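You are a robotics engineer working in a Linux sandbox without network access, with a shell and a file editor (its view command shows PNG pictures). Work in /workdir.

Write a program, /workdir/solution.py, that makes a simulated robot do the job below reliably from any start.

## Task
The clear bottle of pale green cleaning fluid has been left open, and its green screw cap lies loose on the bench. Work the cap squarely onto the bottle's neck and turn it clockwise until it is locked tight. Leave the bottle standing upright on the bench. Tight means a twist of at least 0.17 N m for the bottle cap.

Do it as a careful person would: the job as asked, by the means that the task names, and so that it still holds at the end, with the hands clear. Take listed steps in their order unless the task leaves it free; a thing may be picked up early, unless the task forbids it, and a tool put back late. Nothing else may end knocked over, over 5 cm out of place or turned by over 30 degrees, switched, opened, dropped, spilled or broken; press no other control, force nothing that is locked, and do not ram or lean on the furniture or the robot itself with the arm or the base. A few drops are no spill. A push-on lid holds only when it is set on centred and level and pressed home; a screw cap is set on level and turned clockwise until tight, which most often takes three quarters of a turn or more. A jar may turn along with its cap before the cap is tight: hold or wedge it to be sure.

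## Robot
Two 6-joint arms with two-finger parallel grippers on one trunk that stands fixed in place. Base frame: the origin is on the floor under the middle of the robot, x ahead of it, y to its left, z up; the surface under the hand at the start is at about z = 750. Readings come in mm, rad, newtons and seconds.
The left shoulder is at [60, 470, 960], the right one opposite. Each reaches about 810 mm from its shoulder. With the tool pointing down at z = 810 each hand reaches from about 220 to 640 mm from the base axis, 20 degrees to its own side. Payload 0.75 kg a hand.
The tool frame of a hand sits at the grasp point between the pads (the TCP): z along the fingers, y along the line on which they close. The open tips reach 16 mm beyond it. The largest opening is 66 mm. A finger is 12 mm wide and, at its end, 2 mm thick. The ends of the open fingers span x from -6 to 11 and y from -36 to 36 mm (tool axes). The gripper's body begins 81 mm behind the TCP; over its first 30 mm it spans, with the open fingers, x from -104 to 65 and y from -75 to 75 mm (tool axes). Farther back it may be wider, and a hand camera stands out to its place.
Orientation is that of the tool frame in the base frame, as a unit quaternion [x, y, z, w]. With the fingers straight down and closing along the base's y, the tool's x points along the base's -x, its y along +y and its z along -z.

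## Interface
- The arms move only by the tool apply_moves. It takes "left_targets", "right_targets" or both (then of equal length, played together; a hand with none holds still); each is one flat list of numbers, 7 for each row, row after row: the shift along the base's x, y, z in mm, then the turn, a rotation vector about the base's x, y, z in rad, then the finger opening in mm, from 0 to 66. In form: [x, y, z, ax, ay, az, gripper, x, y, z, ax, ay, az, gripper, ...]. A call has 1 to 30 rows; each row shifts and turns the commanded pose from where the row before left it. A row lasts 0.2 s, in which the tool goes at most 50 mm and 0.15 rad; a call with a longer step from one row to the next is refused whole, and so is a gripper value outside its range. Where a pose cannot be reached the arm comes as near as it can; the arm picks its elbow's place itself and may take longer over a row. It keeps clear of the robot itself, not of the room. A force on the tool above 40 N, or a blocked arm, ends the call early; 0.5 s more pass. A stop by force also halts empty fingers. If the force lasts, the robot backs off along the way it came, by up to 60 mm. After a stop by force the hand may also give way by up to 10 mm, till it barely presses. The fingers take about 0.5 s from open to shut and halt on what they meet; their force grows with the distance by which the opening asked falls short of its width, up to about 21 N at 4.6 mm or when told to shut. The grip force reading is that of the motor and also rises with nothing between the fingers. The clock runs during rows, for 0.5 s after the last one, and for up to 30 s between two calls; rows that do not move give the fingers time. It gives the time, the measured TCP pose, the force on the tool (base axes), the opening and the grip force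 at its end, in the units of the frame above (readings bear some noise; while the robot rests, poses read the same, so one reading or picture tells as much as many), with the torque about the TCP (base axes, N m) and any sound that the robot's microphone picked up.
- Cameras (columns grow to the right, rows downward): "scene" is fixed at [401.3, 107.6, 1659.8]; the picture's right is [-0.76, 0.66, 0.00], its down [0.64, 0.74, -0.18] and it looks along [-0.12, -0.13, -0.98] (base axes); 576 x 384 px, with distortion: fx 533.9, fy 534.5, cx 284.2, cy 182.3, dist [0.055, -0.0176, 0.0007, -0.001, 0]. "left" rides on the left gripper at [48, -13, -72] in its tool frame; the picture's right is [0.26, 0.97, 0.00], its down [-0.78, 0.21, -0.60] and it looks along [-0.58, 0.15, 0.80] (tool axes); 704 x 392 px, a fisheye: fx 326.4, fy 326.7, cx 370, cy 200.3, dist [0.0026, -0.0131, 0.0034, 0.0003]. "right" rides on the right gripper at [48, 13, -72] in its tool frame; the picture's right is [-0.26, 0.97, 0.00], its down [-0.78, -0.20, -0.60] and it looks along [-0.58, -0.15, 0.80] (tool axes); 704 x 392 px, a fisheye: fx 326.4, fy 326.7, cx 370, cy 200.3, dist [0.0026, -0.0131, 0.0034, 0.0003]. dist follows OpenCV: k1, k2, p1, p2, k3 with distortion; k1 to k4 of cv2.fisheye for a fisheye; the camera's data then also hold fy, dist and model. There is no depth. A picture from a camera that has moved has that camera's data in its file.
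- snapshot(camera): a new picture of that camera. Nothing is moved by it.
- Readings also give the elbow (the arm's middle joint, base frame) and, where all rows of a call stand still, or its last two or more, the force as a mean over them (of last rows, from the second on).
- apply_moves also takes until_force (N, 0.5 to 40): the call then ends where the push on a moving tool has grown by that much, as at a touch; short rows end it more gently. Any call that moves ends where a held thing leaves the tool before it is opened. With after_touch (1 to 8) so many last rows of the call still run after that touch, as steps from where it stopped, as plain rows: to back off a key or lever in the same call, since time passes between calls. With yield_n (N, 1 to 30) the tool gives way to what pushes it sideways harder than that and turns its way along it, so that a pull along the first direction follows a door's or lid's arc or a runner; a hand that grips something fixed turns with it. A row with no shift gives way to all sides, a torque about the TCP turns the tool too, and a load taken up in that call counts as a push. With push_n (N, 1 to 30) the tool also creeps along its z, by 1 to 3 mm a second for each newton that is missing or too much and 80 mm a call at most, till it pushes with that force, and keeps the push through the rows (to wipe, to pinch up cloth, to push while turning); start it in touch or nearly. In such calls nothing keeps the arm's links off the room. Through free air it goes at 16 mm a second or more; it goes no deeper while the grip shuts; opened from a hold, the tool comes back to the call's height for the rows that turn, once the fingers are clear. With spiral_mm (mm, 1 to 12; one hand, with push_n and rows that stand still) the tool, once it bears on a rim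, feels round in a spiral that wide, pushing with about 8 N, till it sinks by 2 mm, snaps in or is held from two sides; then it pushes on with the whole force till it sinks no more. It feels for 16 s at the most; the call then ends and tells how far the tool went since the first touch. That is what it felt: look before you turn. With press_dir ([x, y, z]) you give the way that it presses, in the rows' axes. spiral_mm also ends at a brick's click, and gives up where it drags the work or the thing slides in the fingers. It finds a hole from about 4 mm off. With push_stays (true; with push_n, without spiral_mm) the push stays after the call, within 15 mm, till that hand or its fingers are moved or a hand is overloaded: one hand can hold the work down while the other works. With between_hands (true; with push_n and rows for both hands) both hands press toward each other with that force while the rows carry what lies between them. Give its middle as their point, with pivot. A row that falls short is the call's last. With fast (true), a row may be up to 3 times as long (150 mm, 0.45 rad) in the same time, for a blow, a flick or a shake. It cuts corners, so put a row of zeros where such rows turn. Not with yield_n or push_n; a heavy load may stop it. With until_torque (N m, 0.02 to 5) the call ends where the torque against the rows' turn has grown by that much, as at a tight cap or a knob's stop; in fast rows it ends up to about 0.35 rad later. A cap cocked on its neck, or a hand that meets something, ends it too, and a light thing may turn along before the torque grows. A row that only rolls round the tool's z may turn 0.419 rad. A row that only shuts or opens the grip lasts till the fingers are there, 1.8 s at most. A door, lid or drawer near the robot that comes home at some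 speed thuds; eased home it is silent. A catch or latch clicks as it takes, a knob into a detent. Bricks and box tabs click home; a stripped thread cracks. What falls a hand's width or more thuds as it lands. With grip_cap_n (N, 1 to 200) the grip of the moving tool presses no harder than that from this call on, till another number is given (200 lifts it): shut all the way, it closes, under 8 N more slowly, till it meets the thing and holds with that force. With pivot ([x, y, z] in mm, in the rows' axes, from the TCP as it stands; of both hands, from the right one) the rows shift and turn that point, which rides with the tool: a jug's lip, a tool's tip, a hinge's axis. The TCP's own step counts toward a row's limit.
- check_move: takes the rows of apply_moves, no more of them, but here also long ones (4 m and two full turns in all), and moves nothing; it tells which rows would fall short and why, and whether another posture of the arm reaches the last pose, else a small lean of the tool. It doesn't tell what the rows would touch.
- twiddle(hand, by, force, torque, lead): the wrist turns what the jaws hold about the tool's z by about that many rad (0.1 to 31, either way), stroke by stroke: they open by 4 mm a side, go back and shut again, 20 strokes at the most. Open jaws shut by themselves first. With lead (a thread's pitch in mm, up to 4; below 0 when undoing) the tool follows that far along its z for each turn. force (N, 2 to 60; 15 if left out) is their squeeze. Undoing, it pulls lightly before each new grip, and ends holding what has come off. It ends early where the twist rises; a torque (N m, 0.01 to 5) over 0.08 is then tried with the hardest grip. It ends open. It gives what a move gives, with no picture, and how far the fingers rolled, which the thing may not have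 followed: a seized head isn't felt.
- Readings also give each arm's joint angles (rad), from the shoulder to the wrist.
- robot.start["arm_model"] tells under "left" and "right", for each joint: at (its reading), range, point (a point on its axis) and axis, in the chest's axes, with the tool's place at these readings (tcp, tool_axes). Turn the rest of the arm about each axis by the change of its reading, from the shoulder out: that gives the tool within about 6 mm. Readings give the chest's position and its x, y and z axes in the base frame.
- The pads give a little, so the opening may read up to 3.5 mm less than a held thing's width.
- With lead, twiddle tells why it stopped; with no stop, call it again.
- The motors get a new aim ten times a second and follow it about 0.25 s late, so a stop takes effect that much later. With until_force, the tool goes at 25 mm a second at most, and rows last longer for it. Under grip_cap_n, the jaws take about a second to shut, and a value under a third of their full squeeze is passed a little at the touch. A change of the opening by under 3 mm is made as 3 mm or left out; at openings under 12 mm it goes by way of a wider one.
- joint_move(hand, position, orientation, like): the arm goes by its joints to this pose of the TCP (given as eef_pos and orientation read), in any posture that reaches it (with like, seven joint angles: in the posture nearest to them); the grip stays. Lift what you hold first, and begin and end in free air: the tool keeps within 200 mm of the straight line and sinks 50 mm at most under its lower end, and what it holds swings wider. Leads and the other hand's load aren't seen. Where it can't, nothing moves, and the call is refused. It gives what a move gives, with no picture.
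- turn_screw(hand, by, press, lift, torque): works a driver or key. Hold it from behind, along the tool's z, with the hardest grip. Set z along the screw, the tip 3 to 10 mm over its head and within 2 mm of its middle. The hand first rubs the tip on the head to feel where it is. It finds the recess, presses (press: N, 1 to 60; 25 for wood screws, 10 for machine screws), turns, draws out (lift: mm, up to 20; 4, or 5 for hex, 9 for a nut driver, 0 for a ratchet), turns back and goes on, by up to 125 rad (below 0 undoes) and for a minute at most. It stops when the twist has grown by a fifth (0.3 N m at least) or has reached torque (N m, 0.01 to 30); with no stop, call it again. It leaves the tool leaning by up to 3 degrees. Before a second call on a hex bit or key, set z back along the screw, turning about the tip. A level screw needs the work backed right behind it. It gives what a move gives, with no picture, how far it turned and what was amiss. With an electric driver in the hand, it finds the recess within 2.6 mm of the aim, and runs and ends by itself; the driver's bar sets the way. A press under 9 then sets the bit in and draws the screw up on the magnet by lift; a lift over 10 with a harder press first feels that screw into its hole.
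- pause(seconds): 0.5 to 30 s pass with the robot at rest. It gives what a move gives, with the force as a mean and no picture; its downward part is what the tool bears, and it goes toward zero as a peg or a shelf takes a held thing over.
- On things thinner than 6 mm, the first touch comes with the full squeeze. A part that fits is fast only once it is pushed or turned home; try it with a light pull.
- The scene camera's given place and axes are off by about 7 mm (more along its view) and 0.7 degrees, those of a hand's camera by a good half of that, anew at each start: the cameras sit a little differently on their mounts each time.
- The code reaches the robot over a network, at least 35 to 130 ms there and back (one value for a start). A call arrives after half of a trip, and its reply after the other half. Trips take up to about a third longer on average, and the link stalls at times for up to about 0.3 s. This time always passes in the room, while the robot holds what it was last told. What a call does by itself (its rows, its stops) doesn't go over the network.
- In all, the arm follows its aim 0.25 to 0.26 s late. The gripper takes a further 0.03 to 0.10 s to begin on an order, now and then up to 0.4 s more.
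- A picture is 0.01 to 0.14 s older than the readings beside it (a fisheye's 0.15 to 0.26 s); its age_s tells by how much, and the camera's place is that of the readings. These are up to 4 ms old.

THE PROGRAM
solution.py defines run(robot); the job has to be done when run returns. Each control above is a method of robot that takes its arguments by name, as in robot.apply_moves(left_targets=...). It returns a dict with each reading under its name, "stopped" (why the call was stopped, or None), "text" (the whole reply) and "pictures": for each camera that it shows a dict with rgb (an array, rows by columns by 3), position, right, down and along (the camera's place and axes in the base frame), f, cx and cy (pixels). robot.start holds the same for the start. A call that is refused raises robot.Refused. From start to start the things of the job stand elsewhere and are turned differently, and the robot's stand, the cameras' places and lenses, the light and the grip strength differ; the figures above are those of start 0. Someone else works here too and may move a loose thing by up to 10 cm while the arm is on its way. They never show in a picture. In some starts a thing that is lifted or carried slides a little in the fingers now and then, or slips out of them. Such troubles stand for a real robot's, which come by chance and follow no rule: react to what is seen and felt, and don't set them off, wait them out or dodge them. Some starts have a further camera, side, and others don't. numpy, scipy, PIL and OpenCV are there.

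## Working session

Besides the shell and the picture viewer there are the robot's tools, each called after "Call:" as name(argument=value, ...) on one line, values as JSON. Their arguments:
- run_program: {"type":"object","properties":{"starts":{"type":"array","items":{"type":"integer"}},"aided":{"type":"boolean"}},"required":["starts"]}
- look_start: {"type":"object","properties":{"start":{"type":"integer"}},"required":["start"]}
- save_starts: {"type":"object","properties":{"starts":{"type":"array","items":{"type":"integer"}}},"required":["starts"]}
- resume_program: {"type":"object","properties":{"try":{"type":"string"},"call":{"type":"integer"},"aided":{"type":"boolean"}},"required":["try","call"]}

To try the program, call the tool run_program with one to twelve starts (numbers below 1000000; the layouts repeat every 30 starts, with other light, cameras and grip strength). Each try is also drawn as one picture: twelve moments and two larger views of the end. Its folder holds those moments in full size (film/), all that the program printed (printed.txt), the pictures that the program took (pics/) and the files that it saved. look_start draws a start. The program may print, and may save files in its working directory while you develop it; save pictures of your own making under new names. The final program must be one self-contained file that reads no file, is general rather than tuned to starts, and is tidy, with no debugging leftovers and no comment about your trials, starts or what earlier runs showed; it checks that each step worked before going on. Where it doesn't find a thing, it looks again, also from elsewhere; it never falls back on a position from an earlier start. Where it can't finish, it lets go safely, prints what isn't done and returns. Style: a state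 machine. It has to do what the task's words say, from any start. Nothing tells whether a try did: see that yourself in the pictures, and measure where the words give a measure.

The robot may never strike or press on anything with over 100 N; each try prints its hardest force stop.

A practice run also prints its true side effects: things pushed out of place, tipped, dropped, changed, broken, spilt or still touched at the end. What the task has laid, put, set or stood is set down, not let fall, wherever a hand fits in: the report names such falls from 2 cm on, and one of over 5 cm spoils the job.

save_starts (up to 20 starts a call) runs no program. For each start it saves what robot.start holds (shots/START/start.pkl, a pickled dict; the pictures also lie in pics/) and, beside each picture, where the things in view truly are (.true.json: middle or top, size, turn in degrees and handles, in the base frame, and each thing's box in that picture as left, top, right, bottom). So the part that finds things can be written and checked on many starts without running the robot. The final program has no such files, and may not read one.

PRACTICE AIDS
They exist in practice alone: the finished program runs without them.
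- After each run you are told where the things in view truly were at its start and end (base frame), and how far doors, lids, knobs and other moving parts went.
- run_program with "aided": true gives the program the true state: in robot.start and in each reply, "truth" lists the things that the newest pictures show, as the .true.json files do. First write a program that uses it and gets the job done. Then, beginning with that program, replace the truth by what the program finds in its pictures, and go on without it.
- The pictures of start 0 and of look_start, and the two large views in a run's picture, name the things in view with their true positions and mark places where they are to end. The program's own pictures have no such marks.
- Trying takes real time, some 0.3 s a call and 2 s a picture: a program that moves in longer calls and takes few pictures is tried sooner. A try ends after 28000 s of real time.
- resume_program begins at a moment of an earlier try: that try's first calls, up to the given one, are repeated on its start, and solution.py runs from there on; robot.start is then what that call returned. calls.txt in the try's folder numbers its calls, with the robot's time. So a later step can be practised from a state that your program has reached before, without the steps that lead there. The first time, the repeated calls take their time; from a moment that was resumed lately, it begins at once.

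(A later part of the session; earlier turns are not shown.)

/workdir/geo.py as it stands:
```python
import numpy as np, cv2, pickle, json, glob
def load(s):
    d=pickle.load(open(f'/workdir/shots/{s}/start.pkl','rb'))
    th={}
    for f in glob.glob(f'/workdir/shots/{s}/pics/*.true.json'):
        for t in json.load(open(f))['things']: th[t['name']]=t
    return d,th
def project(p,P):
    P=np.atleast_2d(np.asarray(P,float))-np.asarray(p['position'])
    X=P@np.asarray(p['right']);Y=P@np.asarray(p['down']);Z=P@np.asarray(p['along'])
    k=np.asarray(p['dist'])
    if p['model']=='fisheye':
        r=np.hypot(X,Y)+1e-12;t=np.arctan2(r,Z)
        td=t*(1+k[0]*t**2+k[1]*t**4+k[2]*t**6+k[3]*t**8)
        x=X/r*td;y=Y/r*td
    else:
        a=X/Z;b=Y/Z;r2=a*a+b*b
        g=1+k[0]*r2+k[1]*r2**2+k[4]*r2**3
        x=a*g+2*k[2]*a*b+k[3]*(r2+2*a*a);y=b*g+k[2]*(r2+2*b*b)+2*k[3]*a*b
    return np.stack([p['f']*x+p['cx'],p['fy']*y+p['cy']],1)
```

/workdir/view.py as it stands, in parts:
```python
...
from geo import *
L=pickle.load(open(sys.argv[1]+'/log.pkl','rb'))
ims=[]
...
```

```bash
cd /workdir; cat >> geo.py <<'E'
def rays(p,uv):
    uv=np.atleast_2d(np.asarray(uv,float))
    x=(uv[:,0]-p['cx'])/p['f'];y=(uv[:,1]-p['cy'])/p['fy'];k=np.asarray(p['dist'])
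    if p['model']=='fisheye':
        td=np.hypot(x,y)+1e-12;t=td.copy()
        for _ in range(8): t=td/(1+k[0]*t**2+k[1]*t**4+k[2]*t**6+k[3]*t**8)
        v=np.stack([x/td*np.sin(t),y/td*np.sin(t),np.cos(t)],1)
    else:
        a,b=x.copy(),y.copy()
        for _ in range(8):
            r2=a*a+b*b;g=1+k[0]*r2+k[1]*r2**2+k[4]*r2**3
            a,b=(x-2*k[2]*a*b-k[3]*(r2+2*a*a))/g,(y-k[2]*(r2+2*b*b)-2*k[3]*a*b)/g
        v=np.stack([a,b,a*0+1],1)
    v=v@np.array([p['right'],p['down'],p['along']])
    return v/np.linalg.norm(v,axis=1,keepdims=True)
def green(rgb,s=0.8):
    f=cv2.GaussianBlur(rgb.astype(np.float32),(0,0),s)+8
    l=np.log(f);return np.minimum(l[...,1]-l[...,0],l[...,1]-l[...,2])
E
cat > camerr.py <<'E'
from geo import *
import os
for s in sorted(int(x) for x in os.listdir('shots') if os.path.exists(f'shots/{x}/start.pkl')):
    d,th=load(s);out='%2d'%s
    C=np.array(th['bottle cap']['centre'])
    for c in ['scene','right','left']:
        p=d['pictures'][c];g=green(p['rgb'])
        n,lab,st,ce=cv2.connectedComponentsWithStats((g>.22).astype(np.uint8))
        u=project(p,C)[0]
        ok=[i for i in range(1,n) if st[i,4]>80]
        if not ok: out+=' | none';continue
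        i=min(ok,key=lambda i:np.hypot(*(ce[i]-u)))
        v=rays(p,ce[i])[0];X=p['position']+v*(C[2]-p['position'][2])/v[2]
        w=C-p['position'];w/=np.linalg.norm(w)
        out+=' | %s a=%4d err %s %.1f deg rgb %s'%(c[0],st[i,4],(X-C)[:2].round(0),np.degrees(np.arccos(v@w)),np.median(p['rgb'][lab==i],0).astype(int))
    print(out)
E
python3 camerr.py
```

```text
 0 | s a= 325 err [-8. -7.] 0.7 deg rgb [115 204 141] | r a= 769 err [-5.  0.] 0.7 deg rgb [ 85 175 114] | l a= 449 err [-13. -49.] 5.2 deg rgb [112 193 134]
 1 | s a= 320 err [-5. -6.] 0.5 deg rgb [ 89 166 117] | r a= 508 err [  8. -23.] 3.2 deg rgb [ 76 155 106] | l a= 465 err [  2. -19.] 1.8 deg rgb [ 80 146  99]
 2 | s a= 280 err [  1. -21.] 1.2 deg rgb [ 81 164 120] | r a= 594 err [-16.  -7.] 2.1 deg rgb [ 72 155 102] | l a= 351 err [15. -3.] 1.4 deg rgb [ 77 158 110]
 3 | s a= 162 err [-13.  14.] 0.9 deg rgb [ 89 168 116] | r a= 702 err [24.  7.] 3.5 deg rgb [ 80 159 105] | l a= 586 err [-10.   3.] 1.4 deg rgb [ 97 159 109]
 4 | s a= 338 err [  3. -15.] 1.0 deg rgb [ 62 118  75] | r a= 744 err [5. 3.] 0.8 deg rgb [ 72 146  90] | l a= 432 err [ -7. -19.] 2.2 deg rgb [ 95 162 104]
 5 | s a= 355 err [ 9. -9.] 0.8 deg rgb [ 89 163 105] | r a= 459 err [16.  7.] 1.8 deg rgb [ 84 163 107] | l a= 413 err [26. 26.] 4.2 deg rgb [ 81 161 102]
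 6 | s a= 347 err [10. 10.] 0.9 deg rgb [ 68 128  78] | r a= 759 err [ 2. -2.] 0.4 deg rgb [ 72 154  95] | l a= 474 err [-24.  -5.] 2.9 deg rgb [ 67 134  80]
 7 | s a= 313 err [  6. -10.] 0.7 deg rgb [ 87 161 119] | r a= 669 err [-5.  1.] 0.7 deg rgb [ 73 144  94] | l a= 391 err [8. 6.] 1.1 deg rgb [ 83 165 110]
 8 | s a= 350 err [  7. -14.] 0.9 deg rgb [ 92 180 121] | r a= 598 err [-20.  11.] 2.9 deg rgb [110 219 146] | l a= 588 err [ 4. -1.] 0.4 deg rgb [132 249 174]
 9 | s a= 323 err [-0. 17.] 1.1 deg rgb [ 81 154 103] | r a= 594 err [-2. -1.] 0.2 deg rgb [ 86 179 125] | l a= 323 err [  7. -18.] 1.7 deg rgb [102 183 140]
10 | s a= 278 err [2. 9.] 0.6 deg rgb [ 69 128  81] | r a= 752 err [-9.  5.] 1.5 deg rgb [ 71 145  95] | l a= 375 err [ -2. -11.] 1.1 deg rgb [ 95 164 114]
11 | s a= 319 err [-10.   6.] 0.7 deg rgb [ 80 143  99] | r a= 542 err [-3. 10.] 1.4 deg rgb [ 71 148  96] | l a= 420 err [ -5. -18.] 1.9 deg rgb [ 82 143  97]
12 | s a= 323 err [-13.  -2.] 0.8 deg rgb [ 69 136  94] | r a= 673 err [ 15. -11.] 2.6 deg rgb [ 78 168 113] | l a= 318 err [27. 38.] 4.6 deg rgb [ 98 165 119]
14 | s a= 293 err [9. 2.] 0.6 deg rgb [ 77 143  93] | r a= 749 err [ -6. -14.] 2.4 deg rgb [ 62 136  92] | l a= 469 err [25. 29.] 4.7 deg rgb [ 97 169 118]
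15 | s a= 373 err [-2.  1.] 0.1 deg rgb [ 81 157 100] | r a= 706 err [-19.   0.] 2.5 deg rgb [ 68 145  94] | l a= 368 err [25.  1.] 2.5 deg rgb [ 79 145  93]
16 | s a= 296 err [ 2. -5.] 0.3 deg rgb [ 74 141  94] | r a= 687 err [ 23. -23.] 4.7 deg rgb [ 72 149  98] | l a= 345 err [-1. 20.] 1.8 deg rgb [106 154 116]
17 | s a= 311 err [ 6. 13.] 0.8 deg rgb [ 76 136  94] | r a= 573 err [10. -8.] 1.6 deg rgb [ 77 154 100] | l a= 466 err [ 2. -3.] 0.4 deg rgb [ 69 133  91]
18 | s a= 353 err [  5. -10.] 0.7 deg rgb [ 72 146  98] | r a= 685 err [-7.  9.] 1.6 deg rgb [ 59 137  89] | l a= 517 err [-33. -13.] 4.3 deg rgb [ 63 123  80]
19 | s a= 311 err [3. 7.] 0.5 deg rgb [102 175 116] | r a= 535 err [-13.  -8.] 1.9 deg rgb [ 87 169 106] | l a= 475 err [ 19. -17.] 2.5 deg rgb [ 91 173 110]
20 | s a= 315 err [2. 3.] 0.2 deg rgb [ 81 154 110] | r a= 695 err [19. -2.] 2.6 deg rgb [ 75 149  98] | l a= 395 err [-13. -12.] 2.0 deg rgb [ 80 152 102]
21 | s a= 316 err [  9. -10.] 0.8 deg rgb [ 81 149  97] | r a= 634 err [7. 4.] 1.0 deg rgb [ 74 153  96] | l a= 476 err [ -9. -27.] 3.0 deg rgb [ 99 163 117]
22 | s a= 318 err [ 7. -9.] 0.7 deg rgb [ 89 163 111] | r a= 631 err [-13.   6.] 1.9 deg rgb [ 93 186 128] | l a= 502 err [ 2. 10.] 1.1 deg rgb [105 173 131]
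23 | s a= 324 err [6. 4.] 0.4 deg rgb [ 83 154 103] | r a= 671 err [  6. -12.] 1.9 deg rgb [ 69 134  87] | l a= 192 err [ -0. -21.] 2.0 deg rgb [ 72 135  89]
24 | s a= 331 err [8. 3.] 0.6 deg rgb [ 64 125  80] | r a= 610 err [-9.  8.] 1.6 deg rgb [ 72 145  96] | l a= 176 err [ 26. 159.] 19.8 deg rgb [69 99 68]
25 | s a= 338 err [ 1. -0.] 0.0 deg rgb [ 85 159 108] | r a= 478 err [-12.  11.] 2.0 deg rgb [ 74 147  99] | l a= 352 err [0. 9.] 0.9 deg rgb [ 60 118  75]
26 | s a= 302 err [16. -1.] 1.0 deg rgb [ 72 129  82] | r a= 788 err [15.  1.] 2.3 deg rgb [ 73 156  97] | l a= 305 err [35. 26.] 5.0 deg rgb [121 184 140]
27 | s a= 336 err [ 5. -3.] 0.4 deg rgb [ 72 134  91] | r a= 749 err [-12.  -9.] 2.2 deg rgb [ 70 144  94] | l a= 382 err [-9. -6.] 1.1 deg rgb [ 71 135  91]
28 | s a= 308 err [-9.  6.] 0.7 deg rgb [ 75 140  91] | r a= 514 err [ 2. -8.] 1.1 deg rgb [ 72 148  93] | l a= 359 err [ 4. -6.] 0.6 deg rgb [ 85 146  93]
29 | s a= 178 err [-5. -1.] 0.2 deg rgb [ 61 116  81] | r a= 461 err [18.  2.] 1.9 deg rgb [ 58 125  88] | l a= 184 err [ 69. 181.] 21.8 deg rgb [ 69 114  82]
30 | s a= 162 err [ 7. 11.] 0.6 deg rgb [ 76 144  95] | r a= 777 err [-12.  -6.] 1.9 deg rgb [ 58 123  76] | l a= 458 err [-11. -41.] 4.6 deg rgb [ 94 174 120]
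31 | s a= 316 err [2. 1.] 0.2 deg rgb [ 95 171 110] | r a= 737 err [ 11. -13.] 2.6 deg rgb [ 77 167 113] | l a= 327 err [15. -8.] 1.5 deg rgb [ 87 162 102]
32 | s a= 275 err [-11.   8.] 0.8 deg rgb [ 78 129  87] | r a= 481 err [-14.  -7.] 1.9 deg rgb [ 74 142  87] | l a= 338 err [7. 7.] 1.0 deg rgb [118 197 139]
33 | s a= 155 err [ 1. -4.] 0.2 deg rgb [ 97 165 117] | r a= 676 err [19.  7.] 2.8 deg rgb [ 80 169 114] | l a= 456 err [-13.  -1.] 1.5 deg rgb [114 205 143]
34 | s a= 333 err [-14. -17.] 1.3 deg rgb [ 81 145 104] | r a= 595 err [14. 13.] 2.3 deg rgb [ 61 129  88] | l a= 376 err [ -8. -21.] 2.3 deg rgb [ 79 154 104]
35 | s a= 330 err [-9.  6.] 0.7 deg rgb [ 70 138  89] | r a= 524 err [21. 10.] 2.6 deg rgb [ 85 165 111] | l a= 599 err [18. 16.] 3.2 deg rgb [ 65 130  83]
36 | s a= 297 err [-1. -1.] 0.1 deg rgb [ 72 153  99] | r a= 504 err [ 2. -5.] 0.7 deg rgb [ 68 137  90] | l a= 563 err [-13.   1.] 1.6 deg rgb [105 177 126]
37 | s a= 295 err [ 6. -2.] 0.4 deg rgb [100 167 113] | r a= 584 err [-9. -1.] 1.1 deg rgb [ 75 148  97] | l a= 150 err [ 54. 199.] 23.3 deg rgb [101 143 100]
38 | s a= 325 err [-7. -2.] 0.4 deg rgb [ 87 156 109] | r a= 567 err [-9.  8.] 1.6 deg rgb [ 81 161 106] | l a= 510 err [13. -0.] 1.5 deg rgb [ 88 160 106]
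43 | s a= 283 err [-6. -9.] 0.7 deg rgb [ 93 170 127] | r a= 573 err [16. 16.] 3.0 deg rgb [ 79 169 121] | l a= 134 err [ -2. -33.] 3.0 deg rgb [ 76 131  93]
```

```bash
cd /workdir; cat > base.py <<'E'
import numpy as np, pickle, time
from scipy.spatial.transform import Rotation as Rot
LOG=[]
DOWN=Rot.from_matrix(np.diag([-1.,1,-1]))
SH={'left':np.array([60,470,960.]),'right':np.array([60,-470,960.])}
def att(az,pitch,roll=0):
    "tool pointing along azimuth az, pitch below horizontal (deg)"
    return Rot.from_euler('z',az,degrees=True)*Rot.from_euler('y',pitch-90,degrees=True)*DOWN*Rot.from_euler('z',roll,degrees=True)
def azim(h,p):
    d=np.array(p)[:2]-SH[h][:2];return np.degrees(np.arctan2(d[1],d[0]))
class B:
    def __init__(s,robot):
        s.r=robot; s.last=dict(robot.start); s.grip={h:66. if robot.start[h+'_grasp_force']<3 else 0. for h in SH}
        LOG.append(('start',dict(robot.start)))
    def note(s,tag,o):
        s.last={**s.last,**o}
        LOG.append((tag,{k:v for k,v in o.items()}))
        return o
    def pose(s,h): return np.array(s.last[h+'_eef_pos'],float),Rot.from_quat(s.last[h+'_orientation'])
    def show(s,tag,h,o):
        print(' ',tag,h[0],o[h+'_eef_pos'],'q',[x for i,x in enumerate(o[h+'_joint angles']) if i!=2],'F',o[h+'_wrist_force'],'M',o[h+'_moment'],o[h+'_width'],o[h+'_grasp_force'],o['stopped'],o['t'])
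        ex=[l for l in o['text'].split('\n') if not l.startswith(('t:','left_','right_','chest'))]
        if ex: print('     ',ex)
    def shift(s,h,d=(0,0,0),w=(0,0,0),grip=None,step=35,wstep=.14,tail=0,**kw):
        d=np.array(d,float);w=np.array(w,float)
        if grip is not None: s.grip[h]=grip
        n=max(1,int(np.ceil(max(np.linalg.norm(d)/step,np.linalg.norm(w)/wstep))))
        rows=[[*(d/n),*(w/n),s.grip[h]]]*n+[[0]*6+[s.grip[h]]]*tail
        o=s.r.apply_moves(**{h+'_targets':[float(x) for r in rows for x in r]},**kw)
        o['cmd']=(h,d,w,n)
        s.note('move',o)
        s.show(f'mv {d.round(1)} {np.degrees(w).round(1)}',h,o)
        return o
    def call(s,name,h,**kw):
        o=getattr(s.r,name)(**({'hand':h} if name!='pause' else {}),**kw);s.note(name,o);s.show(name,h,o);return o
    def goto(s,h,p,R,n=2,**kw):
        for i in range(n):
            q,Q=s.pose(h)
            o=s.shift(h,np.array(p)-q,(R*Q.inv()).as_rotvec(),**kw)
        return o
    def check(s,h,p,R):
        q,Q=s.pose(h)
        o=s.r.check_move(**{h+'_targets':[float(x) for x in [*(np.array(p)-q),*(R*Q.inv()).as_rotvec(),s.grip[h]]]})
        return o
    def snap(s,c):
        o=s.r.snapshot(camera=c); s.note('snap',{**{k:v for k,v in s.last.items() if k!='arm_model'},**o}); return o
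def tr(o,name):
    for t in o['truth']:
        if name in t['name']: return t
def run(robot):
    try: main(B(robot),robot)
    finally: pickle.dump(LOG,open('log.pkl','wb'))
E
cat > e1.py <<'E'
def main(b,robot):
    cap=np.array(tr(robot.start,'cap')['centre']);bot=np.array(tr(robot.start,'fluid')['centre'])
    rng=np.random.default_rng(1)
    h='right'
    for i in range(26):
        p=np.array([rng.uniform(320,410),rng.uniform(-220,-90),rng.uniform(850,1020)])
        b.goto(h,p,att(azim(h,p)+rng.uniform(-25,25),rng.uniform(60,95),rng.uniform(0,110)),n=1+i%2,tail=2);b.snap(h)
    p=np.array([330,-250,1000.]);b.goto(h,p,att(azim(h,p),90,30),n=1)
    h='left'
    p=np.array([330,150,1060.]);b.goto(h,p,att(azim(h,p),90,-30),n=1)
    for i in range(14):
        p=np.array([rng.uniform(300,380),rng.uniform(30,150),rng.uniform(1010,1060)])
        b.goto(h,p,att(azim(h,p)+rng.uniform(-20,20),rng.uniform(55,90),rng.uniform(-80,20)),n=1+i%2,tail=2);b.snap(h)
    p=np.array([360,50,1050.]);b.goto(h,p,att(azim(h,p),60,0),n=2,tail=2);b.snap(h)
    for pitch in (45,30,15,0):
        b.goto(h,p,att(azim(h,p),pitch,0),n=1,tail=2);b.snap(h)
    for P,az,pt in [((300,154,820),0,15),((300,154,850),0,15),((258,210,820),0,15),((258,210,850),0,20),((300,154,820),-30,15),((300,224,820),-40,15),((150,100,800),0,15)]:
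        o=b.check(h,P,att(azim(h,P)+az,pt));print(P,az,pt,{k:v for k,v in o.items() if k not in('truth',)})
    b.snap('scene')
E
cat base.py e1.py > solution.py
```

```text
(no output)
```

Call:
run_program(starts=[0,16,3], aided=true)

```text
start 0: the program ran to its end; ended at 128 s after 121 calls; force stops 0; side effects: none; picture: runs/004_start0/film.png
truly, at the start (base frame, mm): cleaning fluid bottle middle [468.0, 93.0, 839.0], turned -59.0 degrees; bottle cap middle [420.0, -50.0, 758.0], turned -90.0 degrees; fan rotor middle [547.0, 410.0, 1156.0], turned to -0.2 degrees (shut 0.0, open 360.0); tilting fan head middle [547.0, 439.0, 1157.0], turned to -0.0 degrees (shut 0.0, open 30.0); speaker module middle [642.0, -77.0, 789.0], turned -88.0 degrees; opened phone middle [692.0, -56.0, 789.0], turned -88.0 degrees; logic board middle [702.0, -64.0, 788.0], turned -88.0 degrees
truly, at the end (base frame, mm): cleaning fluid bottle middle [468.0, 93.0, 839.0], turned -59.0 degrees; bottle cap middle [420.0, -50.0, 758.0], turned -90.0 degrees; speaker module middle [642.0, -77.0, 789.0], turned -88.0 degrees; opened phone middle [692.0, -56.0, 789.0], turned -88.0 degrees; tweezer arm middle [709.0, -186.0, 792.0], turned to 3.2 degrees (shut 0.0, open 3.0); curved tweezers middle [719.0, -189.0, 787.0], turned -5.0 degrees; logic board middle [702.0, -64.0, 788.0], turned -88.0 degrees
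truly, parts that move: fan rotor turns from 0 (shut) to 360 (open) degrees: -0.2 at the start, -0.2 to -0.2 on the way, -0.2 at the end; tilting fan head turns from 0 (shut) to 30 (open) degrees: -0 at the start, -0 to -0 on the way, -0 at the end; tweezer arm turns from 0 (shut) to 3 (open) degrees: 3.2 at the start, 3.2 to 3.2 on the way, 3.2 at the end; fan dial turns from 0 (shut) to 120 (open) degrees: 0 at the start, 0 to 0 on the way, 0 at the end; cross screwdriver swivel turns from 0 (shut) to 360 (open) degrees: -1.6 at the start, -1.6 to -1.6 on the way, -1.6 at the end; flat screwdriver swivel turns from 0 (shut) to 360 (open) degrees: 0 at the start, 0 to 0 on the way, 0 at the end
 [-12.2  -8.7   0.1] l [360.9, 50.4, 1050.0] q [0.951, 0.075, 1.707, -0.009, 0.576, 0.007] F [13.0, -14.2, 3.6] M [0.38, 0.33, 0.02] 66.1 0.1 None 122.7
      ["left joints allow a turn about the tool's z of: [2.967, -2.967]"]
  mv [-0.9 -0.4  0. ] [-12.4  -8.7  -0.2] l [359.7, 49.0, 1051.1] q [0.953, 0.014, 1.927, 0.005, 0.152, 0.0] F [9.2, -13.7, 2.1] M [0.39, 0.23, -0.03] 66.1 0.1 None 124.3
      ["left joints allow a turn about the tool's z of: [3.142, -3.142]"]
  mv [ 0.3  1.  -1.1] [-12.   -8.9   0.1] l [357.9, 50.4, 1058.3] q [0.953, 0.01, 2.094, 0.003, -0.288, -0.009] F [5.0, -9.7, 3.3] M [0.36, 0.3, 0.04] 66.1 0.1 None 125.7
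      ["left joints allow a turn about the tool's z of: [2.967, -2.967]"]
  mv [ 2.1 -0.4 -8.3] [-11.5  -7.9   0.2] l [358.8, 50.9, 1059.5] q [0.949, 0.098, 2.189, -0.003, -0.737, 0.002] F [0.8, -3.7, 7.9] M [0.34, 0.3, 0.08] 66.1 0.0 None 127.1
      ["left joints allow a turn about the tool's z of: [2.967, -2.967]"]
(300, 154, 820) 0 15 {'stopped': None, 'text': 'every row is in reach', 'every row is in reach': '', 'pictures': {}}
(300, 154, 850) 0 15 {'stopped': None, 'text': 'every row is in reach', 'every row is in reach': '', 'pictures': {}}
(258, 210, 820) 0 15 {'stopped': None, 'text': "left hand would fall short: row 1 (row 1: the arm would meet the robot's body; short by 23.0 mm and 0.017 rad; no clear posture reaches the last pose from here; it does with the tool turned by [0.244, 0.297, -0.367] rad about the base axes)", 'left hand would fall short': "row 1 (row 1: the arm would meet the robot's body; short by 23.0 mm and 0.017 rad; no clear posture reaches the last pose from here; it does with the tool turned by [0.244, 0.297, -0.367] rad about the base axes)", 'pictures': {}}
(258, 210, 850) 0 20 {'stopped': None, 'text': 'every row is in reach', 'every row is in reach': '', 'pictures': {}}
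(300, 154, 820) -30 15 {'stopped': None, 'text': 'every row is in reach', 'every row is in reach': '', 'pictures': {}}
(300, 224, 820) -40 15 {'stopped': None, 'text': 'every row is in reach', 'every row is in reach': '', 'pictures': {}}
(150, 100, 800) 0 15 {'stopped': None, 'text': "left hand would fall short: row 1 (row 1: the arm would meet the robot's body; short by 111.0 mm and 0.157 rad; no clear posture reaches the last pose from here)", 'left hand would fall short': "row 1 (row 1: the arm would meet the robot's body; short by 111.0 mm and 0.157 rad; no clear posture reaches the last pose from here)", 'pictures': {}}

start 16: the program ran to its end; ended at 126 s after 121 calls; force stops 0; side effects: none; picture: runs/004_start16/film.png
truly, at the start (base frame, mm): cleaning fluid bottle middle [347.0, 70.0, 839.0], turned -117.0 degrees; fan rotor middle [547.0, 360.0, 1156.0], turned to -0.2 degrees (shut 0.0, open 360.0); fan dial middle [516.0, 431.0, 951.0], turned to 0.0 degrees (shut 0.0, open 120.0); tilting fan head middle [547.0, 389.0, 1157.0], turned to -0.0 degrees (shut 0.0, open 30.0); bottle cap middle [420.0, -100.0, 758.0], turned -90.0 degrees; table fan middle [551.0, 424.0, 935.0], turned -90.0 degrees; speaker module middle [649.0, 156.0, 800.0], turned -85.0 degrees; opened phone middle [697.0, 180.0, 800.0], turned -85.0 degrees; logic board middle [707.0, 173.0, 799.0], turned -85.0 degrees; opened phone middle [709.0, 178.0, 793.0], turned -81.0 degrees; mobile phone middle [710.0, 174.0, 786.0], turned -88.0 degrees; speaker module middle [642.0, -127.0, 789.0], turned -88.0 degrees; inline switch middle [716.0, 251.0, 761.0], turned -78.0 degrees; ribbed parts tray middle [726.0, 238.0, 752.0], turned -90.0 degrees
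truly, at the end (base frame, mm): cleaning fluid bottle middle [347.0, 70.0, 839.0], turned -117.0 degrees; bottle cap middle [420.0, -100.0, 758.0], turned -90.0 degrees; tilting fan head middle [547.0, 389.0, 1157.0], turned to -0.0 degrees (shut 0.0, open 30.0); speaker module middle [642.0, -127.0, 789.0], turned -88.0 degrees; speaker module middle [649.0, 156.0, 800.0], turned -85.0 degrees; tweezer arm middle [709.0, -236.0, 792.0], turned to 3.2 degrees (shut 0.0, open 3.0); curved tweezers middle [719.0, -239.0, 787.0], turned -5.0 degrees
truly, parts that move: fan rotor turns from 0 (shut) to 360 (open) degrees: -0.2 at the start, -0.2 to -0.2 on the way, -0.2 at the end; fan dial turns from 0 (shut) to 120 (open) degrees: 0 at the start, 0 to 0 on the way, 0 at the end; tilting fan head turns from 0 (shut) to 30 (open) degrees: -0 at the start, -0 to -0 on the way, -0 at the end; tweezer arm turns from 0 (shut) to 3 (open) degrees: 3.2 at the start, 3.2 to 3.2 on the way, 3.2 at the end
bout the tool's z of: [3.142, -3.142]"]
  mv [-0.1 -0.1 -1.9] [-11.7  -8.9  -0.3] l [358.9, 50.7, 1058.5] q [0.949, 0.01, 2.093, -0.019, -0.286, 0.014] F [5.7, -5.3, 3.8] M [0.36, 0.21, -0.02] 66.1 0.0 None 124.6
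      ["left joints allow a turn about the tool's z of: [2.967, -2.967]"]
  mv [ 1.1 -0.7 -8.5] [-11.5  -8.    0.2] l [359.8, 51.1, 1057.4] q [0.948, 0.103, 2.189, -0.005, -0.733, 0.0] F [1.4, -1.5, 7.3] M [0.33, 0.22, -0.02] 66.1 0.1 None 126.0
      ["left joints allow a turn about the tool's z of: [2.967, -2.967]"]
(300, 154, 820) 0 15 {'stopped': None, 'text': 'every row is in reach', 'every row is in reach': '', 'pictures': {}}
(300, 154, 850) 0 15 {'stopped': None, 'text': 'every row is in reach', 'every row is in reach': '', 'pictures': {}}
(258, 210, 820) 0 15 {'stopped': None, 'text': "left hand would fall short: row 1 (row 1: the arm would meet the robot's body; short by 24.0 mm and 0.017 rad; no clear posture reaches the last pose from here; it does with the tool turned by [0.244, 0.297, -0.367] rad about the base axes)", 'left hand would fall short': "row 1 (row 1: the arm would meet the robot's body; short by 24.0 mm and 0.017 rad; no clear posture reaches the last pose from here; it does with the tool turned by [0.244, 0.297, -0.367] rad about the base axes)", 'pictures': {}}
(258, 210, 850) 0 20 {'stopped': None, 'text': "left hand would fall short: row 1 (row 1: the arm would meet the robot's body; short by 6.0 mm and 0.0 rad; no clear posture reaches the last pose from here; it does with the tool turned by [-0.052, 0.07, -0.244] rad about the base axes)", 'left hand would fall short': "row 1 (row 1: the arm would meet the robot's body; short by 6.0 mm and 0.0 rad; no clear posture reaches the last pose from here; it does with the tool turned by [-0.052, 0.07, -0.244] rad about the base axes)", 'pictures': {}}
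(300, 154, 820) -30 15 {'stopped': None, 'text': 'every row is in reach', 'every row is in reach': '', 'pictures': {}}
(300, 224, 820) -40 15 {'stopped': None, 'text': 'every row is in reach', 'every row is in reach': '', 'pictures': {}}
(150, 100, 800) 0 15 {'stopped': None, 'text': "left hand would fall short: row 1 (row 1: the arm would meet the robot's body; short by 113.0 mm and 0.157 rad; no clear posture reaches the last pose from here)", 'left hand would fall short': "row 1 (row 1: the arm would meet the robot's body; short by 113.0 mm and 0.157 rad; no clear posture reaches the last pose from here)", 'pictures': {}}

start 3: the program ran to its end; ended at 127 s after 121 calls; force stops 0; side effects: none; picture: runs/004_start3/film.png
truly, at the start (base frame, mm): cleaning fluid bottle middle [490.0, 107.0, 839.0], turned 65.0 degrees; bottle cap middle [420.0, -50.0, 758.0], turned -90.0 degrees; fan rotor middle [547.0, 410.0, 1156.0], turned to -0.2 degrees (shut 0.0, open 360.0); tilting fan head middle [547.0, 439.0, 1157.0], turned to -0.0 degrees (shut 0.0, open 30.0); speaker module middle [649.0, 206.0, 800.0], turned -85.0 degrees; speaker module middle [662.0, 201.0, 793.0], turned -81.0 degrees; speaker module middle [642.0, -77.0, 789.0], turned -88.0 degrees; table fan middle [551.0, 474.0, 935.0], turned -90.0 degrees; opened phone middle [697.0, 230.0, 800.0], turned -85.0 degrees; logic board middle [707.0, 223.0, 799.0], turned -85.0 degrees; opened phone middle [709.0, 228.0, 793.0], turned -81.0 degrees; mobile phone middle [710.0, 224.0, 786.0], turned -88.0 degrees; opened phone middle [692.0, -56.0, 789.0], turned -88.0 degrees; logic board middle [702.0, -64.0, 788.0], turned -88.0 degrees; lamp switch middle [716.0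, 301.0, 768.0], turned to 12.0 degrees (shut -12.0, open 12.0)
truly, at the end (base frame, mm): cleaning fluid bottle middle [490.0, 107.0, 839.0], turned 65.0 degrees; bottle cap middle [420.0, -50.0, 758.0], turned -90.0 degrees; speaker module middle [642.0, -77.0, 789.0], turned -88.0 degrees; fan rotor middle [547.0, 410.0, 1156.0], turned to -0.2 degrees (shut 0.0, open 360.0); speaker module middle [649.0, 206.0, 800.0], turned -85.0 degrees; tweezer arm middle [709.0, -186.0, 792.0], turned to 3.2 degrees (shut 0.0, open 3.0); curved tweezers middle [719.0, -189.0, 787.0], turned -5.0 degrees
truly, parts that move: fan rotor turns from 0 (shut) to 360 (open) degrees: -0.2 at the start, -0.2 to -0.2 on the way, -0.2 at the end; tilting fan head turns from 0 (shut) to 30 (open) degrees: -0 at the start, -0 to -0 on the way, -0 at the end; lamp switch turns from -12 (shut) to 12 (open) degrees: 12 at the start, 12 to 12 on the way, 12 at the end; tweezer arm turns from 0 (shut) to 3 (open) degrees: 3.2 at the start, 3.2 to 3.2 on the way, 3.2 at the end; fan dial turns from 0 (shut) to 120 (open) degrees: 0 at the start, 0 to 0 on the way, 0 at the end
12.2  -8.8  -0.2] l [360.1, 50.1, 1050.5] q [0.953, 0.073, 1.709, -0.017, 0.572, 0.016] F [11.0, -13.7, 2.4] M [0.25, 0.29, 0.01] 66.1 0.0 None 122.3
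      ["left joints allow a turn about the tool's z of: [2.967, -2.967]"]
  mv [-0.1 -0.1 -0.5] [-12.3  -8.5  -0.2] l [359.7, 49.8, 1051.3] q [0.949, 0.012, 1.93, 0.035, 0.15, -0.035] F [10.0, -12.4, 0.3] M [0.3, 0.28, -0.02] 66.1 0.0 None 123.8
      ["left joints allow a turn about the tool's z of: [3.142, -3.142]"]
  mv [ 0.3  0.2 -1.3] [-12.   -8.7   0.2] l [359.1, 50.5, 1059.2] q [0.953, 0.01, 2.093, 0.012, -0.288, -0.014] F [6.5, -5.9, 3.2] M [0.41, 0.23, -0.04] 66.1 0.1 None 125.2
      ["left joints allow a turn about the tool's z of: [2.967, -2.967]"]
  mv [ 0.9 -0.5 -9.2] [-11.4  -7.9  -0. ] l [358.1, 51.0, 1059.4] q [0.951, 0.096, 2.19, -0.005, -0.733, 0.007] F [0.5, -1.8, 8.1] M [0.36, 0.26, 0.06] 66.1 0.1 None 126.6
      ["left joints allow a turn about the tool's z of: [2.967, -2.967]"]
(300, 154, 820) 0 15 {'stopped': None, 'text': 'every row is in reach', 'every row is in reach': '', 'pictures': {}}
(300, 154, 850) 0 15 {'stopped': None, 'text': 'every row is in reach', 'every row is in reach': '', 'pictures': {}}
(258, 210, 820) 0 15 {'stopped': None, 'text': "left hand would fall short: row 1 (row 1: the arm would meet the robot's body; short by 23.0 mm and 0.017 rad; no clear posture reaches the last pose from here; it does with the tool turned by [0.244, 0.297, -0.349] rad about the base axes)", 'left hand would fall short': "row 1 (row 1: the arm would meet the robot's body; short by 23.0 mm and 0.017 rad; no clear posture reaches the last pose from here; it does with the tool turned by [0.244, 0.297, -0.349] rad about the base axes)", 'pictures': {}}
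(258, 210, 850) 0 20 {'stopped': None, 'text': 'every row is in reach', 'every row is in reach': '', 'pictures': {}}
(300, 154, 820) -30 15 {'stopped': None, 'text': 'every row is in reach', 'every row is in reach': '', 'pictures': {}}
(300, 224, 820) -40 15 {'stopped': None, 'text': 'every row is in reach', 'every row is in reach': '', 'pictures': {}}
(150, 100, 800) 0 15 {'stopped': None, 'text': "left hand would fall short: row 1 (row 1: the arm would meet the robot's body; short by 111.0 mm and 0.157 rad; no clear posture reaches the last pose from here)", 'left hand would fall short': "row 1 (row 1: the arm would meet the robot's body; short by 111.0 mm and 0.157 rad; no clear posture reaches the last pose from here)", 'pictures': {}}
```

```bash
cd /workdir; sed -i "s/^def run(robot):/OUT=open('out.txt','w')\nimport builtins\ndef print(*a): builtins.print(*a,file=OUT,flush=True)\ndef run(robot):/" base.py
sed -i "s/('t:','left_','right_','chest')/('t:','left_','right_','chest','left joints allow','right joints allow')/" base.py
cat > sfm.py <<'E'
from geo import *
import sys,os
from scipy.spatial.transform import Rotation as Rot
def skew(v):
    z=0*v[...,0];return np.stack([z,-v[...,2],v[...,1],v[...,2],z,-v[...,0],-v[...,1],v[...,0],z],-1).reshape(v.shape[:-1]+(3,3))
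def local(p): return {**p,'position':np.zeros(3),'right':np.eye(3)[0],'down':np.eye(3)[1],'along':np.eye(3)[2]}
def tracks(V):
    med=np.max([cv2.GaussianBlur(v['p']['rgb'],(0,0),1.5).max(2) for v in V],0)
    mask=cv2.erode((med>110).astype(np.uint8),np.ones((13,13),np.uint8))
    sift=cv2.SIFT_create(1200,contrastThreshold=0.02,enable_precise_upscale=True)
    for v in V:
        k,d=sift.detectAndCompute(cv2.cvtColor(v['p']['rgb'],cv2.COLOR_RGB2GRAY),mask)
        v['b']=rays(local(v['p']),[x.pt for x in k]);v['d']=np.sqrt(d/d.sum(1,keepdims=True))
    par={}
    def find(a):
        while par.setdefault(a,a)!=a: a=par[a]
        return a
    for i in range(len(V)):
        for j in range(i):
            S=V[i]['d']@V[j]['d'].T;D=np.sqrt(np.maximum(2-2*S,0))
            a=np.arange(len(D));bb=D.argmin(1);s=np.partition(D,1,axis=1)
            ok=(s[:,0]<.8*s[:,1])&(D.argmin(0)[bb]==a);a,bb=a[ok],bb[ok]
            if len(a)<20: continue
            x=V[i]['b'][a];y=V[j]['b'][bb]
            E,m=cv2.findEssentialMat(x[:,:2]/x[:,2:],y[:,:2]/y[:,2:],np.eye(3),cv2.RANSAC,.999,.004)
            if m is None or m.sum()<18: continue
            for u,w in zip(a[m[:,0]>0],bb[m[:,0]>0]): par[find((i,u))]=find((j,w))
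    T={}
    for a in list(par): T.setdefault(find(a),[]).append(a)
    return [t for t in T.values() if len(t)>=3 and len({i for i,_ in t})==len(t)]
def ba(V,T):
    ci=np.array([i for t in T for i,_ in t]);pi=np.array([k for k,t in enumerate(T) for _ in t]);b=np.array([V[i]['b'][u] for t in T for i,u in t])
    R0=Rot.from_matrix([np.array([v['p']['right'],v['p']['down'],v['p']['along']]).T for v in V]);C0=np.array([v['p']['position'] for v in V])
    R=R0;C=C0.copy();n=len(V);m=len(T)
    d=R[ci].apply(b);X=np.zeros((m,3));dep=np.clip((790-C[ci,2])/np.minimum(d[:,2],-.05),100,800)
    np.add.at(X,pi,C[ci]+d*dep[:,None]);X/=np.bincount(pi)[:,None];X0=X.copy()
    for it in range(60):
        d=R[ci].apply(b);u=X[pi]-C[ci];L=np.linalg.norm(u,axis=1);u=u/L[:,None];r=u-d
        e=np.linalg.norm(r,axis=1);sc=max(.05*.75**it,.002);w=1/(1+(e/sc)**2)/(sc*.5)**2
        P=(np.eye(3)-u[:,:,None]*u[:,None,:])/L[:,None,None];Jc=np.concatenate([skew(d),-P],2)
        Hpp=np.zeros((m,3,3))+np.eye(3)/1000**2;gp=(X-X0)/1000**2*0;np.add.at(Hpp,pi,w[:,None,None]*P@P);np.add.at(gp,pi,w[:,None]*np.einsum('nij,ni->nj',P,r))
        Hcc=np.zeros((n,6,6));gc=np.zeros((n,6));np.add.at(Hcc,ci,w[:,None,None]*Jc.transpose(0,2,1)@Jc);np.add.at(gc,ci,w[:,None]*np.einsum('nij,ni->nj',Jc,r))
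        pw=np.r_[[1/.1**2]*3,[1/5.**2]*3];Hcc+=np.diag(pw);gc+=pw*np.c_[(R*R0.inv()).as_rotvec(),C-C0]
        W=np.zeros((m,n,6,3));W[pi,ci]=w[:,None,None]*Jc.transpose(0,2,1)@P;W=W.reshape(m,6*n,3)
        Hi=np.linalg.inv(Hpp);WH=W@Hi
        from scipy.linalg import block_diag
        S=block_diag(*Hcc)-WH.transpose(1,0,2).reshape(6*n,-1)@W.transpose(1,0,2).reshape(6*n,-1).T;g=gc.ravel()-np.einsum('mij,mj->i',WH,gp)
        dc=-np.linalg.solve(S,g);dX=-np.einsum('mij,mj->mi',Hi,gp+np.einsum('mij,i->mj',W,dc));dc=dc.reshape(n,6)
        dX*=np.minimum(1,100/np.linalg.norm(dX,axis=1))[:,None]
        R=Rot.from_rotvec(dc[:,:3])*R;C=C+dc[:,3:];X=X+dX
    print('tracks',m,'obs',len(e),'median px',np.median(e)*326,'inl',(e<.004).mean())
    return R,C,R0,C0,X,np.bincount(ci,e<.004,n)
if __name__=='__main__':
  for run in sys.argv[1:]:
    L=pickle.load(open(run+'/log.pkl','rb'))
    for h in('right','left'):
        V=[];prev=L[0][1];pp=prev
        for tag,o in L:
            if tag=='move': pp=prev;prev=o
            if tag=='snap' and h in o['pictures']: V.append({'p':o['pictures'][h],'o':o,'dq':np.subtract(o[h+'_joint angles'],pp[h+'_joint angles'])})
        T=tracks(V);R,C,R0,C0,X,cnt=ba(V,T)
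        pickle.dump((V,T,R,C,R0,C0,X,cnt,L[0][1]['arm_model'][h],L[0][1]['truth']),open(f'{run}/sfm_{h}.pkl','wb'))
        if run==sys.argv[1]:
          for i,v in enumerate(V): print(i,int(cnt[i]),(R[i]*R0[i].inv()).as_rotvec(degrees=True).round(1),(C[i]-C0[i]).round(1))
E
time python3 sfm.py runs/004_start16 runs/004_start0 runs/004_start3
```

```text
tracks 917 obs 4365 median px 0.2745884392046729 inl 0.8833906071019473
0 169 [ 1.7  1.  -0.3] [ 1.6 -0.5  0.3]
1 89 [2.3 2.3 1.3] [-0.3  0.2  1.4]
2 155 [ 0.8  1.1 -0.5] [ 2.3 -2.2 -0.4]
3 78 [1.4 2.4 1.1] [-1.4 -0.8 -1.4]
4 142 [0.8 1.9 0.3] [ 1.6 -5.1 -1.4]
5 65 [2.3 1.7 0.9] [1.8 0.1 1.3]
6 41 [1.  2.6 0.5] [ 2.8 -1.3 -6.1]
7 156 [2.  1.9 1.6] [-1.4  0.7  2.2]
8 182 [1.3 1.4 0.6] [ 1.2 -0.6  0.2]
9 202 [2.8 2.3 1.8] [-3.4  4.9  0.7]
10 154 [2.7 2.1 1.1] [-2.6  4.7  0.6]
11 256 [2.3 1.  0.8] [-1.1  1.8  1.8]
12 21 [1.8 3.  1.6] [-1.1 -1.2  0.9]
13 183 [2.3 2.6 2.1] [-2.5  2.3 -0. ]
14 240 [1.8 1.8 1.3] [-2.   2.7  1.3]
15 180 [ 0.7  1.7 -0.2] [ 1.5 -2.1 -1.1]
16 124 [1.8 2.  0.4] [-1.5  1.8 -1.4]
17 266 [2.2 2.1 1.9] [-3.6  3.2  0.2]
18 104 [ 0.8  1.7 -0.5] [ 3.2 -4.5 -2.7]
19 120 [2.3 1.6 0.4] [1.1 1.3 1.9]
20 260 [1.6 2.  1.5] [-2.7  1.7 -0.4]
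21 141 [ 0.7  1.4 -0.6] [ 2.8 -2.7 -0.9]
22 140 [2.1 2.1 2.2] [-2.2 -0.   1.1]
23 82 [ 1.   0.7 -0.9] [ 2.4 -2.2 -0.8]
24 112 [2.  1.8 0.5] [-1.7  0.3 -0.5]
25 194 [ 1.6  0.3 -0.6] [ 5.3 -2.5  3.2]
tracks 1279 obs 6356 median px 0.27151920183765405 inl 0.9090623033354311
0 393 [-1.1 -1.1 -0.3] [0.2 0.4 0.6]
1 334 [-0.9 -1.3 -0.1] [-1.6  1.1 -0.4]
2 254 [-0.6 -1.3 -0.3] [ 1.9 -3.8 -0.5]
3 233 [-0.8 -1.4 -0.2] [ 3.7 -2.7 -0.5]
4 285 [-0.7 -1.2 -0.4] [-0.3 -0.6  3.8]
5 249 [-0.8 -1.4 -0. ] [-0.7 -0.8 -1. ]
6 291 [-0.7 -1.2 -0.3] [ 0.7 -2.   2.6]
7 293 [-1.1 -1.2 -0.1] [ 1.9  0.6 -0.5]
8 238 [-0.6 -1.4 -0.1] [ 1.3 -3.5  0.5]
9 345 [-0.9 -1.3 -0.2] [ 1.2 -3.2  0.6]
10 406 [-1.2 -1.2 -0.2] [ 0.1  3.1 -1.1]
11 257 [-0.8 -1.1 -0.3] [ 3.1 -0.9  4.1]
12 322 [-1.2 -1.1 -0.2] [ 1.   3.  -0.8]
13 60 [-0.4 -1.3 -0.2] [ 3.5 -4.9  2.2]
14 461 [-0.9 -1.4 -0.1] [-1.7  2.1 -1.3]
15 452 [-1.  -1.4 -0.1] [-2.   2.5 -1.7]
16 425 [-1.  -1.2 -0.2] [-3.2  3.1 -1.7]
17 302 [-0.9 -1.4 -0.3] [-4.9  2.8 -2.5]
18 178 [-0.9 -1.1 -0.2] [-4.   3.8 -2.4]
tracks 1198 obs 6140 median px 0.30895914381391154 inl 0.8859934853420195
tracks 1393 obs 7251 median px 0.2796950170561107 inl 0.9082885119293891
tracks 876 obs 4250 median px 0.29370503691700367 inl 0.8595294117647059
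tracks 1359 obs 6922 median px 0.266896465408032 inl 0.9133198497544063
real	1m18.877s
user	2m17.605s
sys	0m1.688s
```

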